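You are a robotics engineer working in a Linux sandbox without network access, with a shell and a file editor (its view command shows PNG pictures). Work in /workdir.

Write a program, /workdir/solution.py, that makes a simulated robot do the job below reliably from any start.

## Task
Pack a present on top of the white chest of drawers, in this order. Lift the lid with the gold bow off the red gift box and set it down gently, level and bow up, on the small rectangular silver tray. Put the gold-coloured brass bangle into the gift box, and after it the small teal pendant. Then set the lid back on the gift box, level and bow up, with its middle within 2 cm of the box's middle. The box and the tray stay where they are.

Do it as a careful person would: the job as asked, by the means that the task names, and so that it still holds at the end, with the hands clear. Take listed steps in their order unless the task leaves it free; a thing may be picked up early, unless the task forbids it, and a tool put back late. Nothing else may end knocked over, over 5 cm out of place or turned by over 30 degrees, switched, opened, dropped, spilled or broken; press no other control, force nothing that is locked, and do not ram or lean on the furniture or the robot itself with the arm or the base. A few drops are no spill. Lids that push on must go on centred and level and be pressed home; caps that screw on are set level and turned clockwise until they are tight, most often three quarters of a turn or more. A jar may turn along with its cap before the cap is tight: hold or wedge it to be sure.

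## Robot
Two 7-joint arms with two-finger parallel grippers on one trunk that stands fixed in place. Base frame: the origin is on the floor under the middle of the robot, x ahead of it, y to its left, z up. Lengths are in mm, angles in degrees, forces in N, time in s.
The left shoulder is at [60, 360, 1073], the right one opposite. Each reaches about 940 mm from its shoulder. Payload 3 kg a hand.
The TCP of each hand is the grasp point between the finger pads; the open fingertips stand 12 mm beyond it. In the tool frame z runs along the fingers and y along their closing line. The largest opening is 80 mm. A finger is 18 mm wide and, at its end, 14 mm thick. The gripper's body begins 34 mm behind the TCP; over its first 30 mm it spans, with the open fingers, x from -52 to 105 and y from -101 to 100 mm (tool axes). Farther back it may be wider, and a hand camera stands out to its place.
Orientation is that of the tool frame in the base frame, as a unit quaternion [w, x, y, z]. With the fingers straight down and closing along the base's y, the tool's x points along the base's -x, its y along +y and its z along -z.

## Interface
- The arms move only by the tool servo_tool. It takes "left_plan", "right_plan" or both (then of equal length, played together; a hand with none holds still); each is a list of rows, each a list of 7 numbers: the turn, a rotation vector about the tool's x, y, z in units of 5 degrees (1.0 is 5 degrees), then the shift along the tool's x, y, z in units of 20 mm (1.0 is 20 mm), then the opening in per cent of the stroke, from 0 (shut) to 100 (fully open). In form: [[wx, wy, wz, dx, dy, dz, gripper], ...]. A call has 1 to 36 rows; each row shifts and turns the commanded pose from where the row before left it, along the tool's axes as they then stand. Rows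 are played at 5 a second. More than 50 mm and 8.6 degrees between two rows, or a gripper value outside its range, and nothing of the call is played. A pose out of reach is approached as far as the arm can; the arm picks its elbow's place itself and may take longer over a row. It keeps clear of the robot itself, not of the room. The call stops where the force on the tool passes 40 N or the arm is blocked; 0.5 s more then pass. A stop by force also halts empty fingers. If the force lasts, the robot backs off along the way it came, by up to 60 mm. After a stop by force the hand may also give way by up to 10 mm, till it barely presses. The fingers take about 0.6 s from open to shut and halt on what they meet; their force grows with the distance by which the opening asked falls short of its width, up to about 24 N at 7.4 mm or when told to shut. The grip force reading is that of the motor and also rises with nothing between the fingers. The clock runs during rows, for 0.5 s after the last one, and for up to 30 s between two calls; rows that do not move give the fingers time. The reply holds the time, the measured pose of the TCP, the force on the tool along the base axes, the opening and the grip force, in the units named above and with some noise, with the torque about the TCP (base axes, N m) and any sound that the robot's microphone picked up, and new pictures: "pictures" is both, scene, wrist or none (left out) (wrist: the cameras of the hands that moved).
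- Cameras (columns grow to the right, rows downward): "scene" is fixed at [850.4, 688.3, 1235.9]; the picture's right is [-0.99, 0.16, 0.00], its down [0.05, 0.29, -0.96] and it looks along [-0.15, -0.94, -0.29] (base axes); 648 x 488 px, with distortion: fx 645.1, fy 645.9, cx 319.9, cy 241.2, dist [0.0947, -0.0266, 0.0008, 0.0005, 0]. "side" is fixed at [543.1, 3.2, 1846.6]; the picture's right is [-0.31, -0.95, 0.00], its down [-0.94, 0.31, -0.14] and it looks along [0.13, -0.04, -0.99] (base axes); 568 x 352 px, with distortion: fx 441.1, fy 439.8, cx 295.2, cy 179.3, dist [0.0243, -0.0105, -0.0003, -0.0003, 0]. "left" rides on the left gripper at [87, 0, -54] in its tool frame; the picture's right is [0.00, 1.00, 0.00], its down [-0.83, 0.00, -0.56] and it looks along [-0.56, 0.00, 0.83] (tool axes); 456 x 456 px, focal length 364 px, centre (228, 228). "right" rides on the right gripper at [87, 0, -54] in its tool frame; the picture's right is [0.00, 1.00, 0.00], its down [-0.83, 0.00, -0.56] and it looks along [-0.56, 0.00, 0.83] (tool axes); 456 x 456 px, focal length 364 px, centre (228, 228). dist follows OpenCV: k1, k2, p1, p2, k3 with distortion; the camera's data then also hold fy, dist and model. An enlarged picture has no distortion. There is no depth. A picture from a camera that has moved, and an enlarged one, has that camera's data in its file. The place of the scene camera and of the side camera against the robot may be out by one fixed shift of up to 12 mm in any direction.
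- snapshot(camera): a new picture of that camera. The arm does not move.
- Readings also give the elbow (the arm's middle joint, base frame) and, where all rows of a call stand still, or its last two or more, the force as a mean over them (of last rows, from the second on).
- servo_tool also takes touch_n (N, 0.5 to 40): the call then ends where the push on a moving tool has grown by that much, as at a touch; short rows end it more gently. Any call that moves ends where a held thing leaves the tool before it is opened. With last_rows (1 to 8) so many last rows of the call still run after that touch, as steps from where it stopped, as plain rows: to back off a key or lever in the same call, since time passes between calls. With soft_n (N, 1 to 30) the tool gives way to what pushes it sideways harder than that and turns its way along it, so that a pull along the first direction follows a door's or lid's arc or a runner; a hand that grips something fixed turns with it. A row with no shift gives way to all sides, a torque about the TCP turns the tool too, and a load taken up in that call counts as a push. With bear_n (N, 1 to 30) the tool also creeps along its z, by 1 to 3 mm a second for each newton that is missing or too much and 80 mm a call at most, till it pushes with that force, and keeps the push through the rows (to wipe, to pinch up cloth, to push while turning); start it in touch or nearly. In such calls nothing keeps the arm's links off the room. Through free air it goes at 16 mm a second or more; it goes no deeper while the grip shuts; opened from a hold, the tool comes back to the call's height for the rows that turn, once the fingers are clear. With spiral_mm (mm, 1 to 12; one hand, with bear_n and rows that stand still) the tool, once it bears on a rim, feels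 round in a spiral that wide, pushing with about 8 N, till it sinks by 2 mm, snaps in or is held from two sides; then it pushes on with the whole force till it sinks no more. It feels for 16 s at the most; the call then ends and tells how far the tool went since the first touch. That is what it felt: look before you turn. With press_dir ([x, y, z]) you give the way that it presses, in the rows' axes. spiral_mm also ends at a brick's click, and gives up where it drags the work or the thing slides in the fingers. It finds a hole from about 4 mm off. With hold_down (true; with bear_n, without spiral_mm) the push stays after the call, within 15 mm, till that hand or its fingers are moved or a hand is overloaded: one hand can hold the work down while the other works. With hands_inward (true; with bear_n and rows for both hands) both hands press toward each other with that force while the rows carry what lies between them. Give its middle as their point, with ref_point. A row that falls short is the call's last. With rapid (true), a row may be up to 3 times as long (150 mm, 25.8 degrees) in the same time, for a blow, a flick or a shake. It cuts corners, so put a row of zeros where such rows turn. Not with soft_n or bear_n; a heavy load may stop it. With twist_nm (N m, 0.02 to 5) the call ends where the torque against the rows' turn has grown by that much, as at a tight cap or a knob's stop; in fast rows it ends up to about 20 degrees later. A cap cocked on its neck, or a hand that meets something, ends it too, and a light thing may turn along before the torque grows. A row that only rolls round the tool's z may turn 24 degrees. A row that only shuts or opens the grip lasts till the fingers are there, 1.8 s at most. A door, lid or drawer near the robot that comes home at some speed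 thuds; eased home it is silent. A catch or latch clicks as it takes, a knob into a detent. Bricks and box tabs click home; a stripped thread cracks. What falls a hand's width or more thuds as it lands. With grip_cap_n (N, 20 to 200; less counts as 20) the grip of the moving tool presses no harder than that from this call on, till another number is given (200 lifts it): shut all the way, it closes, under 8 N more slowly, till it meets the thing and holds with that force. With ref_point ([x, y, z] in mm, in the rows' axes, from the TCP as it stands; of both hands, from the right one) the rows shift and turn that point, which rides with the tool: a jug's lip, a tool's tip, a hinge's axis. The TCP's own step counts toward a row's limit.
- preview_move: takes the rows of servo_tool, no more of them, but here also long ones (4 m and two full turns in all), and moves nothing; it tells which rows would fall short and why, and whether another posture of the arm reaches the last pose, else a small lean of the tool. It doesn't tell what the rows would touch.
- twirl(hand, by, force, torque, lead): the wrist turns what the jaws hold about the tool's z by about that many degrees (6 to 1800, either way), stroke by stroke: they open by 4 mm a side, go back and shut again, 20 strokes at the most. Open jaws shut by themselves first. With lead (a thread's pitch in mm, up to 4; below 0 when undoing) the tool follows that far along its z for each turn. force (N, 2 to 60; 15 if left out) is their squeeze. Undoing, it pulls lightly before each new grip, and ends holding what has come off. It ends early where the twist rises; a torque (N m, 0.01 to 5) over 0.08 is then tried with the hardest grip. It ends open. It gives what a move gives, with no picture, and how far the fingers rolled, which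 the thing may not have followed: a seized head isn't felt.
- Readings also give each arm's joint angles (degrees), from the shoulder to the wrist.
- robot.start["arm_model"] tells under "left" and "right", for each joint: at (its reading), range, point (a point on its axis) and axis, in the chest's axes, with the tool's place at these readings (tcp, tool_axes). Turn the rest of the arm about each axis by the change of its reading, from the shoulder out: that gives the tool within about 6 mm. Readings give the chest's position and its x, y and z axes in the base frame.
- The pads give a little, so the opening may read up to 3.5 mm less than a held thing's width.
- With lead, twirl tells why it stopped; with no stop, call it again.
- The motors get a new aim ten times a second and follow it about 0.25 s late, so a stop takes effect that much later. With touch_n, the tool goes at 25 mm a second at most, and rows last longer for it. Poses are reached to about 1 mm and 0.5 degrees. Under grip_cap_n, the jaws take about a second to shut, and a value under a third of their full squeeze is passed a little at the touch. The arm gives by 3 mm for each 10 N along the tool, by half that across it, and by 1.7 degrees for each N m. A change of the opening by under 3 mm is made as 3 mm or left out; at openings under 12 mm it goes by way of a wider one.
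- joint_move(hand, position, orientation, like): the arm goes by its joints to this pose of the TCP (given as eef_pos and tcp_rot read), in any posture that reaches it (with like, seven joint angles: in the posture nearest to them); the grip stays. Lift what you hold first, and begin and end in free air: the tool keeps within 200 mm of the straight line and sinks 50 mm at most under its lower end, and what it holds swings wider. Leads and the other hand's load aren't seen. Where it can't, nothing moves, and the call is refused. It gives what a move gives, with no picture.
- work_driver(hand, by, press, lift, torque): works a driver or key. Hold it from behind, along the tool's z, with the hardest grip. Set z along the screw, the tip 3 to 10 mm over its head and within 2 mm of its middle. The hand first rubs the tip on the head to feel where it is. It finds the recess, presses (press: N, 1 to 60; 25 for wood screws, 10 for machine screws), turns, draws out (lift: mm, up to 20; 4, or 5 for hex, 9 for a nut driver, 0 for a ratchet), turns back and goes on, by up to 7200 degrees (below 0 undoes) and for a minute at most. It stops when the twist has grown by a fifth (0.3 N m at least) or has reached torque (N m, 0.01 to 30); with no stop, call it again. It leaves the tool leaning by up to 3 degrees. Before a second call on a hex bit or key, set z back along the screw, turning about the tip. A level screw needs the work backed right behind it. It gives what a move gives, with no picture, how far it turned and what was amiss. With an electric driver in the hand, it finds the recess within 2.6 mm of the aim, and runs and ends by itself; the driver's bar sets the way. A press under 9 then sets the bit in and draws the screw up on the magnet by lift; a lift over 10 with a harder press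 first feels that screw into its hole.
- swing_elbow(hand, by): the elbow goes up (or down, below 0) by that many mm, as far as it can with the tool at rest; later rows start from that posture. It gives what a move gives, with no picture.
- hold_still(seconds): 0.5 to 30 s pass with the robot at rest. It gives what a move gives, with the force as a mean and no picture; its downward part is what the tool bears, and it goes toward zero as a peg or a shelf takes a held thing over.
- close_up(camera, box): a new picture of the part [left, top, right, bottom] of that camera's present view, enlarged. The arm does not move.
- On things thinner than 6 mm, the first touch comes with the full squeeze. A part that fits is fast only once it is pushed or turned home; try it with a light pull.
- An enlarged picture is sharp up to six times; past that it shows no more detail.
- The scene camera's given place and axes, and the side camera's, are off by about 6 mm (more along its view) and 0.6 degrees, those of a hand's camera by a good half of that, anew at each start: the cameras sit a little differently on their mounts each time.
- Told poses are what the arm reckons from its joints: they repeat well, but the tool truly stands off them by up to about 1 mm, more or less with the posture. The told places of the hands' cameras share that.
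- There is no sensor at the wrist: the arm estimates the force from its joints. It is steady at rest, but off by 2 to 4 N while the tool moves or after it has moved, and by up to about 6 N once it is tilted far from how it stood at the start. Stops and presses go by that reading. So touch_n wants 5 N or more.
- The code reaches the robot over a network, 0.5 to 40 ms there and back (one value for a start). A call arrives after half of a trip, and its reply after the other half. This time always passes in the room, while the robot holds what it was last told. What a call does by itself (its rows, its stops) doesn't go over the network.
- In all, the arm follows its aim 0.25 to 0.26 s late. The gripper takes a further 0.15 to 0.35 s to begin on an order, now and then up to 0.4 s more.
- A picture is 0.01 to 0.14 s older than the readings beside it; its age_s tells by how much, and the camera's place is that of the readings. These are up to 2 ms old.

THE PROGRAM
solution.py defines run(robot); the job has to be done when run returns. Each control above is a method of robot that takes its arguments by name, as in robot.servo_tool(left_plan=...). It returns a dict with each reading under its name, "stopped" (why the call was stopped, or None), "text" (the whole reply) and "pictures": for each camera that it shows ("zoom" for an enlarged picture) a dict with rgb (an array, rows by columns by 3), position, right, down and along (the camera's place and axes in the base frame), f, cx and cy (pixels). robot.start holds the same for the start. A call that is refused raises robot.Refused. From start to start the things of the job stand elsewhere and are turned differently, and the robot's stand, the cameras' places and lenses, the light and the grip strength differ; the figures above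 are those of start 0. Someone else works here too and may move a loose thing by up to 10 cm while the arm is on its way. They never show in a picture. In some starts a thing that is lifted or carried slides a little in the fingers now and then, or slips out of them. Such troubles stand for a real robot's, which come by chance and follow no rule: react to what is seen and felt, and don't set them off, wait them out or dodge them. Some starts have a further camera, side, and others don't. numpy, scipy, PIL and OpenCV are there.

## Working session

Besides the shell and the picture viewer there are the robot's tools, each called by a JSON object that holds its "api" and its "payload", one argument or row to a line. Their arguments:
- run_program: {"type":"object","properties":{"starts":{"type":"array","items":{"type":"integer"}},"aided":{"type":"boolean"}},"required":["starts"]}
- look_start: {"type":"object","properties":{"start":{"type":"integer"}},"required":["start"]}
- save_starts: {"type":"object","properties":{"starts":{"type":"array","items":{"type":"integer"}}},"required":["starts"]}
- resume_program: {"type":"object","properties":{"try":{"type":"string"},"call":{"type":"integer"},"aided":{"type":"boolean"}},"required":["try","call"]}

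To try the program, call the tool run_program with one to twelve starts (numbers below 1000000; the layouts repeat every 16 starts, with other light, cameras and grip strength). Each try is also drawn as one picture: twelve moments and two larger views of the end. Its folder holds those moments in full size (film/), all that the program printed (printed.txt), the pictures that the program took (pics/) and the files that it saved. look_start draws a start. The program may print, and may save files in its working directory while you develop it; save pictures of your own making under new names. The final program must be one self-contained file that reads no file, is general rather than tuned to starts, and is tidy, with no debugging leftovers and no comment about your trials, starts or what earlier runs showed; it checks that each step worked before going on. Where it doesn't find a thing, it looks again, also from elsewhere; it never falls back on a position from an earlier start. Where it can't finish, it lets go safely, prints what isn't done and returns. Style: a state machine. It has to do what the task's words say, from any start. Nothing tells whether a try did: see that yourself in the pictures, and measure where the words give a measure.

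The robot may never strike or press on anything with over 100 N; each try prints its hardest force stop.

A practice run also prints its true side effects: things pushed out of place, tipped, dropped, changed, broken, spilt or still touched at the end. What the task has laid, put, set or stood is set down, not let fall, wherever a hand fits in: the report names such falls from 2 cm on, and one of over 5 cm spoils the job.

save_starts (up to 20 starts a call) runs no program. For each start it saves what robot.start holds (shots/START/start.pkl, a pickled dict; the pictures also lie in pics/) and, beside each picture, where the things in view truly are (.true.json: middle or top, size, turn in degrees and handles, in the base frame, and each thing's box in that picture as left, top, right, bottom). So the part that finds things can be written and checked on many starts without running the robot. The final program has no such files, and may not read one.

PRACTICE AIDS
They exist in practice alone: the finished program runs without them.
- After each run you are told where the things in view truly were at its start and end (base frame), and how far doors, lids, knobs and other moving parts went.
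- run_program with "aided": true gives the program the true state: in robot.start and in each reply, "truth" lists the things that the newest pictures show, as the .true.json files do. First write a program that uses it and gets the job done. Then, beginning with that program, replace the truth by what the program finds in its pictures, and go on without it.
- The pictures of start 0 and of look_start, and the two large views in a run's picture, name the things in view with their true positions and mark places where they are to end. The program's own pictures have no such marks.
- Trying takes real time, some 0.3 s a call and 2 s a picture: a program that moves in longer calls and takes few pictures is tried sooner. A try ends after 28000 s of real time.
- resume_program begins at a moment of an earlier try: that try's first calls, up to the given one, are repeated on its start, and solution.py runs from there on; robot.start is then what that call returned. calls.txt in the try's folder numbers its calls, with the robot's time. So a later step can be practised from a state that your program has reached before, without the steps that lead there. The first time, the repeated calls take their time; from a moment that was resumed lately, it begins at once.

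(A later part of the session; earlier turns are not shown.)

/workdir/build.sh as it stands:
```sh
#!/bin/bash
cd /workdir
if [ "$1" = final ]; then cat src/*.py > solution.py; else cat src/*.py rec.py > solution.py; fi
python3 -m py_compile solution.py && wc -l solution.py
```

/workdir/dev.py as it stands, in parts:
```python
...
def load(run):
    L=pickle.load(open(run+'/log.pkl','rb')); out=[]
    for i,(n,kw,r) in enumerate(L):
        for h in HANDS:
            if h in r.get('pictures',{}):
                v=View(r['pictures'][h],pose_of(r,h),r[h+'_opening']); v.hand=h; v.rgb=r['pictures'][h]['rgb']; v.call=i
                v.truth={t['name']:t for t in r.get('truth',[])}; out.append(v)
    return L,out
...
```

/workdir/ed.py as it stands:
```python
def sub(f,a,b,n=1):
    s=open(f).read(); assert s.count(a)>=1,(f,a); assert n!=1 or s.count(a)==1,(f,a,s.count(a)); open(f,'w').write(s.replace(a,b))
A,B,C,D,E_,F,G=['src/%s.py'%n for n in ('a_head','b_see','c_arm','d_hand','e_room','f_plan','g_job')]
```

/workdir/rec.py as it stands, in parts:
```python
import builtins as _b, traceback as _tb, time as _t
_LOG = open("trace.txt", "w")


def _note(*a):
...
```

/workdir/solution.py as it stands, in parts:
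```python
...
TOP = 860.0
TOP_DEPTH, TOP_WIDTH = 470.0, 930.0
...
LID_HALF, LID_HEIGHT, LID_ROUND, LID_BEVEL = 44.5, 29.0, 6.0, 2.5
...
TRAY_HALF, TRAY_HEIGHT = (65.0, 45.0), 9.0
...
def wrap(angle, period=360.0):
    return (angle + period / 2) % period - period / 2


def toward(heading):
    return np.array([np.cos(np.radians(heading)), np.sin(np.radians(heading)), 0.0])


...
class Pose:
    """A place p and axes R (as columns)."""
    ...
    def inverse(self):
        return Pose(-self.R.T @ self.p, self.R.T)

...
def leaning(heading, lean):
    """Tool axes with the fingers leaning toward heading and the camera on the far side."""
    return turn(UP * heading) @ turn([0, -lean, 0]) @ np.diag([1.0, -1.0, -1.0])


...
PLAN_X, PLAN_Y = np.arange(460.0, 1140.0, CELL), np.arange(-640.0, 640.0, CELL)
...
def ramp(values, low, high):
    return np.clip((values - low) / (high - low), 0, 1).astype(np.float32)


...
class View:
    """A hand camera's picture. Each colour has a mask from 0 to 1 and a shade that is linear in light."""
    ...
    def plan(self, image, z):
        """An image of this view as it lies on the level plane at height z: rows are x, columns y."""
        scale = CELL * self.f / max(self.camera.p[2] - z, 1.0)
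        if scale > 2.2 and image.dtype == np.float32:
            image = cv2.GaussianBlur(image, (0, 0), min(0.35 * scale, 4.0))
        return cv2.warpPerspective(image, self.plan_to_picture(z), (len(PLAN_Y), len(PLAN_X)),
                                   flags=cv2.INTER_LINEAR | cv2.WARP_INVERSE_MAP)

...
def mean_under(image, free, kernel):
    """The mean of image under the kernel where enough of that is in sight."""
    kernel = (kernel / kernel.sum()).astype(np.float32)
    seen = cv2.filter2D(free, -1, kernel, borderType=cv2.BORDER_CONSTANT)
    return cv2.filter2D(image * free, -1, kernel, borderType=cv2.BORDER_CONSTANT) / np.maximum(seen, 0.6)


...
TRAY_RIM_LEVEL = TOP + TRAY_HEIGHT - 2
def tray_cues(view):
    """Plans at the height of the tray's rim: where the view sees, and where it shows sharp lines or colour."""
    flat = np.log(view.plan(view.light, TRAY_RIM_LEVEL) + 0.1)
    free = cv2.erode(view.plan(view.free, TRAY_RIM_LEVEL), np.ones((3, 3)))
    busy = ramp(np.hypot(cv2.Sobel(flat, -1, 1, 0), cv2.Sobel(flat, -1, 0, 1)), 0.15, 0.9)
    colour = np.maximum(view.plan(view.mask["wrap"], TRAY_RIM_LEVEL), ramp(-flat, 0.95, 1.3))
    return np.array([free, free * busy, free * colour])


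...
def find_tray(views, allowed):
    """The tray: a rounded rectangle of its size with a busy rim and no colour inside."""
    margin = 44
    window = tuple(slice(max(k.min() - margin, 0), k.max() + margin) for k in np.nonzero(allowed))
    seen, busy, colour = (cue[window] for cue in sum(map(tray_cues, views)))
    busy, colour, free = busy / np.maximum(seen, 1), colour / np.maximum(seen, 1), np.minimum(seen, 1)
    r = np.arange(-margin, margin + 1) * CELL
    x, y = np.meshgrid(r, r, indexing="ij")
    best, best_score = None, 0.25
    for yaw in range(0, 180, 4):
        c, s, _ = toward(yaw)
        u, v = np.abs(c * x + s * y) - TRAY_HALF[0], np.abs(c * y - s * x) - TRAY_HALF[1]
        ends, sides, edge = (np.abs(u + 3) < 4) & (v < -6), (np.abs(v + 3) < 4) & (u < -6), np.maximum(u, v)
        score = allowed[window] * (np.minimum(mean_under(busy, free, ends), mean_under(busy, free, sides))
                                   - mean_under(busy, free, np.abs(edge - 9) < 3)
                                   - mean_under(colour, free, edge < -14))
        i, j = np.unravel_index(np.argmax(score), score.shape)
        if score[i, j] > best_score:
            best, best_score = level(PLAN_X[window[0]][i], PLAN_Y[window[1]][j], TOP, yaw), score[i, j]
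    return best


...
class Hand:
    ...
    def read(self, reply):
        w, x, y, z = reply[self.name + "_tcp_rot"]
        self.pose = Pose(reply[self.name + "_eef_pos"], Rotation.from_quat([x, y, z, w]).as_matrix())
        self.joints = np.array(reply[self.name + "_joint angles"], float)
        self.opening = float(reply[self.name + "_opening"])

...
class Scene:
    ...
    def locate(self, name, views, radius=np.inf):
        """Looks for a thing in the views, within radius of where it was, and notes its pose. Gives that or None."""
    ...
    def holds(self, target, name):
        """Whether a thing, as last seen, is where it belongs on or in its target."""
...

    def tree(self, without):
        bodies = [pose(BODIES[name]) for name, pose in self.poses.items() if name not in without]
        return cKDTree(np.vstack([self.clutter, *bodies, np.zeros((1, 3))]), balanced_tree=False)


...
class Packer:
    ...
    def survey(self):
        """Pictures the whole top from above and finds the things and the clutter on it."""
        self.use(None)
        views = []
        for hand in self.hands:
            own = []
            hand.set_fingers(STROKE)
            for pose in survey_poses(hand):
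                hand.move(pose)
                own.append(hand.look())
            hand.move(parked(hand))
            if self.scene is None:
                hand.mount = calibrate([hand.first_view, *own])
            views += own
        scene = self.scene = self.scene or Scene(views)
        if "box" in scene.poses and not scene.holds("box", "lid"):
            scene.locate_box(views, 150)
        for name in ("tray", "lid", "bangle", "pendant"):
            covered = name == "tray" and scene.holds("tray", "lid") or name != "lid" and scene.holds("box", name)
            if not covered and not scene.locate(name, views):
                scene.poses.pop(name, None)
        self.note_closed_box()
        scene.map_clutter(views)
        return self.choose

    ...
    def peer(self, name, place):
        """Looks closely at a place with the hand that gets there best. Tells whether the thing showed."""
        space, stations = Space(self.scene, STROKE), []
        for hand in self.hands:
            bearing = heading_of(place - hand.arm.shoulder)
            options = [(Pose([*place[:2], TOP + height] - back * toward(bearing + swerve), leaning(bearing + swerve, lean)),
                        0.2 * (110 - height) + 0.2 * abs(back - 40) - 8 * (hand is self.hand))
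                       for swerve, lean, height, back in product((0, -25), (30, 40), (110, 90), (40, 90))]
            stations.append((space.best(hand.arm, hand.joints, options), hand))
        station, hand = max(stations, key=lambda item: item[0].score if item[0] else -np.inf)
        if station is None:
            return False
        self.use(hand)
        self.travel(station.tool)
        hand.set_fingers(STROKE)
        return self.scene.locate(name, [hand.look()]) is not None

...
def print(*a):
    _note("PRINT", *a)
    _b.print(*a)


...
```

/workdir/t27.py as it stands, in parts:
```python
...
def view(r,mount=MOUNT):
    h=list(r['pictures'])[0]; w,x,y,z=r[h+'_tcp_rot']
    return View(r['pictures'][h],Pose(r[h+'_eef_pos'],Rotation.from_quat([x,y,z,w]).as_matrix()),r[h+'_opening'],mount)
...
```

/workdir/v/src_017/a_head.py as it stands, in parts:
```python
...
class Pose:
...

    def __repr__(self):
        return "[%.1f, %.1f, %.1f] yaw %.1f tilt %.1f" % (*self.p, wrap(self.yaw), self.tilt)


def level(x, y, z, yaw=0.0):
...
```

```bash
cd /workdir && cat > e1.py <<'EOF'
from ed import *
sub(B,'''    """Plans at the height of the tray's rim: where the view sees, and where it shows sharp lines or colour."""''',
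'''    """Plans at the height of the tray's rim: where the view sees, sharp lines, and what is coloured or dark."""''')
sub(B,'''    colour = np.maximum(view.plan(view.mask["wrap"], TRAY_RIM_LEVEL), ramp(-flat, 0.95, 1.3))
    return np.array([free, free * busy, free * colour])''',
'''    return np.array([free, free * busy, free * view.plan(view.mask["thing"], TRAY_RIM_LEVEL)])''')
sub(B,'''    """The tray: a rounded rectangle of its size with a busy rim and no colour inside."""''',
'''    """The tray: a rectangle of its size with four busy sides, plain round them and with no colour inside."""''')
sub(B,'''        u, v = np.abs(c * x + s * y) - TRAY_HALF[0], np.abs(c * y - s * x) - TRAY_HALF[1]
        ends, sides, edge = (np.abs(u + 3) < 4) & (v < -6), (np.abs(v + 3) < 4) & (u < -6), np.maximum(u, v)
        score = allowed[window] * (np.minimum(mean_under(busy, free, ends), mean_under(busy, free, sides))
                                   - mean_under(busy, free, np.abs(edge - 9) < 3)
                                   - mean_under(colour, free, edge < -14))
''','''        along, across = c * x + s * y, c * y - s * x
        u, v = np.abs(along) - TRAY_HALF[0], np.abs(across) - TRAY_HALF[1]
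        ends, flanks, edge = (np.abs(u + 3) < 4) & (v < -6), (np.abs(v + 3) < 4) & (u < -6), np.maximum(u, v)
        sides = ends & (along > 0), ends & (along < 0), flanks & (across > 0), flanks & (across < 0)
        score = allowed[window] * (np.min([mean_under(busy, free, side) for side in sides], 0)
                                   - mean_under(busy, free, np.abs(edge - 9) < 3)
                                   - ramp(mean_under(colour, free, edge < -14), 0.25, 0.8))
''')
sub(B,'best, best_score = None, 0.25\n    for yaw in range(0, 180, 4)','best, best_score = None, 0.23\n    for yaw in range(0, 180, 4)')
sub(G,'''        for name in ("tray", "lid", "bangle", "pendant"):
            covered = name == "tray" and scene.holds("tray", "lid") or name != "lid" and scene.holds("box", name)
            if not covered and not scene.locate(name, views):
                scene.poses.pop(name, None)
''','''        for name in ("lid", "tray", "bangle", "pendant"):
            if not scene.is_hidden(name) and not scene.locate(name, views):
                scene.poses.pop(name, None)
''')
sub(E_,'''    def tree(self, without):''','''    def is_hidden(self, name):
        """Whether a thing, as last seen, is packed in the box or is the tray with the lid over it."""
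        if name == "tray" and "tray" in self.poses and "lid" in self.poses:
            return np.all(np.abs(self.poses["tray"].inverse()(self.poses["lid"].p)[:2]) < np.add(TRAY_HALF, LID_HALF))
        return name != "lid" and self.holds("box", name)

    def tree(self, without):''')
EOF
python3 e1.py && ./build.sh && cat > t32.py <<'EOF'
import pickle,numpy as np,cv2,sys,time
src=open('solution.py').read().split('\nimport builtins as _b')[0]; ns={}; exec(src,ns)
globals().update(ns)
S=pickle.load(open('v/surveys1.pkl','rb'))
def mk(h,r,pic,m):
    w,x,y,z=r[h+'_tcp_rot']
    return View(pic,Pose(r[h+'_eef_pos'],Rotation.from_quat([x,y,z,w]).as_matrix()),r[h+'_opening'],Pose(*m))
for key,(cur,mounts,tr,(front,middle)) in list(S.items())[int(sys.argv[1])::2]:
    vs=[mk(*c[:3],mounts[c[0]]) for c in cur]
    on=np.outer((PLAN_X > front) & (PLAN_X < front + TOP_DEPTH),np.abs(PLAN_Y - middle) < TOP_WIDTH / 2).astype(np.float32)
    t=time.time();p=find_tray(vs,on);t=time.time()-t
    q=find_tray(vs,on*(np.hypot(PLAN_X[:,None]-tr['top'][0],PLAN_Y-tr['top'][1])>30))
    print(key[0],p and (p.p[:2]-tr['top'][:2],round(wrap(p.yaw-tr['yaw'],180))),q,'%.1f'%t,flush=True)
EOF
(OMP_NUM_THREADS=1 timeout 570 python3 t32.py 0 > v/o0.txt & OMP_NUM_THREADS=1 timeout 570 python3 t32.py 1 > v/o1.txt; wait); cat v/o0.txt v/o1.txt | sort | sed 's/array//' | paste - - 
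```

```text
1702 solution.py
010_start17 (([ 2., -2.]), 1) None 4.5	010_start22 (([3., 3.]), -1) None 4.4
010_start23 (([1., 2.]), 1) None 4.5	010_start28 (([ 4., -1.]), -1) None 4.5
010_start30 (([ 4., -1.]), 2) None 4.4	010_start31 (([ 2., -2.]), 0) None 4.6
013_start22 (([5., 5.]), -1) None 4.4	013_start31 (([ 2., -2.]), 0) None 4.7
013_start32 (([-1.,  5.]), 2) None 4.5	013_start34 (([ 5., -3.]), -1) None 4.5
013_start36 (([ 3., -1.]), 0) None 4.5	013_start37 (([2., 0.]), 1) None 4.3
013_start40 (([-1., -2.]), -1) None 4.4	013_start41 (([ 4., -1.]), 0) None 4.2
013_start42 (([ 2., -2.]), 1) None 4.5	013_start43 (([ 1., -2.]), -1) None 4.6
013_start45 (([ 4., -2.]), 2) None 4.4	014_start22 (([3., 3.]), -5) None 4.5
014_start41 (([ 4., -1.]), 0) None 4.5	014_start52 (([ 1., -1.]), 0) None 4.6
014_start53 (([4., 0.]), 1) None 4.3	014_start55 (([1., 0.]), 1) None 4.8
017_start64 (([ 1., -1.]), -2) None 4.7	017_start65 (([4., 0.]), 1) None 4.7
017_start67 (([ 1., -1.]), -2) None 4.5	017_start70 (([ 5., -3.]), -1) None 4.2
017_start71 (([ 3., -2.]), 5) None 4.9	017_start72 (([3., 0.]), -1) None 4.9
017_start73 (([4., 1.]), 0) None 4.0	017_start76 (([ 4., -1.]), -1) None 4.1
017_start78 (([4., 3.]), -2) None 4.5	017_start79 (([ 2., -4.]), -4) None 4.8
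018_start65 (([4., 0.]), 1) None 4.6	018_start67 (([ 1., -1.]), -2) None 4.6
019_start67 (([-1., -1.]), -2) None 4.6	019_start72 (([3., 0.]), -1) None 4.7
020_start65 (([2., 0.]), 1) None 4.7	020_start78 (([4., 3.]), -2) None 4.5
020_start82 (([ 5., -3.]), 3) None 4.4	020_start84 (([ 5., -1.]), 0) None 4.8
020_start90 (([-4.,  0.]), 1) None 4.4	020_start91 (([3., 2.]), 3) None 4.7
021_start100 (([-1., -3.]), -4) None 4.6	021_start101 (([ 2., -4.]), 1) None 4.7
021_start102 (([ 3., -5.]), 0) None 4.8	021_start103 (([3., 0.]), 5) None 5.1
021_start104 (([1., 0.]), -1) None 4.8	021_start105 (([2., 3.]), 0) None 4.6
021_start106 (([4., 2.]), 1) None 5.1	021_start107 (([-1.,  4.]), 3) None 5.2
021_start108 (([2., 1.]), -1) None 4.7	021_start97 (([ 0., -4.]), 1) None 4.9
021_start98 (([ 5., -1.]), -1) None 4.7	021_start99 (([ 1., -1.]), -2) None 5.1
022_start98 (([ 3., -1.]), -1) None 4.5	
```

```bash
cd /workdir && cat > e2.py <<'EOF'
from ed import *
sub(G,'''            options = [(Pose([*place[:2], TOP + height] - back * toward(bearing + swerve), leaning(bearing + swerve, lean)),
                        0.2 * (110 - height) + 0.2 * abs(back - 40) - 8 * (hand is self.hand))
                       for swerve, lean, height, back in product((0, -25), (30, 40), (110, 90), (40, 90))]
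''','''            options = [(Pose([*place[:2], TOP + height] - back * toward(heading), leaning(heading, lean)),
                        0.2 * (110 - height) + 0.2 * abs(back - 40) - 8 * (hand is self.hand))
                       for heading, lean, height, back
                       in product((bearing, bearing - 25), (30, 40), (110, 90), (40, 90))]
''')
EOF
python3 e2.py && ./build.sh final && python3 - <<'EOF'
import ast,collections,re
src=open('/workdir/solution.py').read(); t=ast.parse(src)
loads=collections.Counter(); defs=set()
for n in ast.walk(t):
    if isinstance(n,ast.Name):
        if isinstance(n.ctx,ast.Load): loads[n.id]+=1
        else: defs.add(n.id)
    elif isinstance(n,ast.Attribute):
        if isinstance(n.ctx,ast.Load): loads[n.attr]+=1
        else: defs.add(n.attr)
    elif isinstance(n,(ast.FunctionDef,ast.ClassDef)): defs.add(n.name)
    elif isinstance(n,ast.arg): defs.add(n.arg)
    elif isinstance(n,ast.alias): defs.add((n.asname or n.name))
print([d for d in defs if not loads[d]])
print([i+1 for i,l in enumerate(src.split('\n')) if len(l)>120])
print(re.findall(r'.*(?:open\(|truth|pickle|start \d|trial).*',src))
EOF
cp -r src v/src_023; ./build.sh
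```

```text
1601 solution.py
['__repr__', '__init__', '__call__', '_', '__matmul__']
[]
[]
1703 solution.py
```

```bash
cd /workdir && cat > e3.py <<'EOF'
from ed import *
sub(A,'''
    def __repr__(self):
        return "[%.1f, %.1f, %.1f] yaw %.1f tilt %.1f" % (*self.p, wrap(self.yaw), self.tilt)
''','')
sub('rec.py','''_LOG = open("trace.txt", "w")
''','''_LOG = open("trace.txt", "w")
Pose.__repr__ = lambda self: "[%.1f, %.1f, %.1f] yaw %.1f tilt %.1f" % (*self.p, wrap(self.yaw), self.tilt)
''')
EOF
cat ed.py; python3 e3.py && ./build.sh && sed -n 100,112p src/a_head.py
```

```text
def sub(f,a,b,n=1):
    s=open(f).read(); assert s.count(a)>=1,(f,a); assert n!=1 or s.count(a)==1,(f,a,s.count(a)); open(f,'w').write(s.replace(a,b))
A,B,C,D,E_,F,G=['src/%s.py'%n for n in ('a_head','b_see','c_arm','d_hand','e_room','f_plan','g_job')]
1701 solution.py
    def yaw(self):
        return heading_of(self.R[:, 1]) - 90.0

    @property
    def tilt(self):
        return float(np.degrees(np.arccos(np.clip(self.R[2, 2], -1, 1))))


def level(x, y, z, yaw=0.0):
    return Pose([x, y, z], turn(UP * yaw))


def leaning(heading, lean):
```

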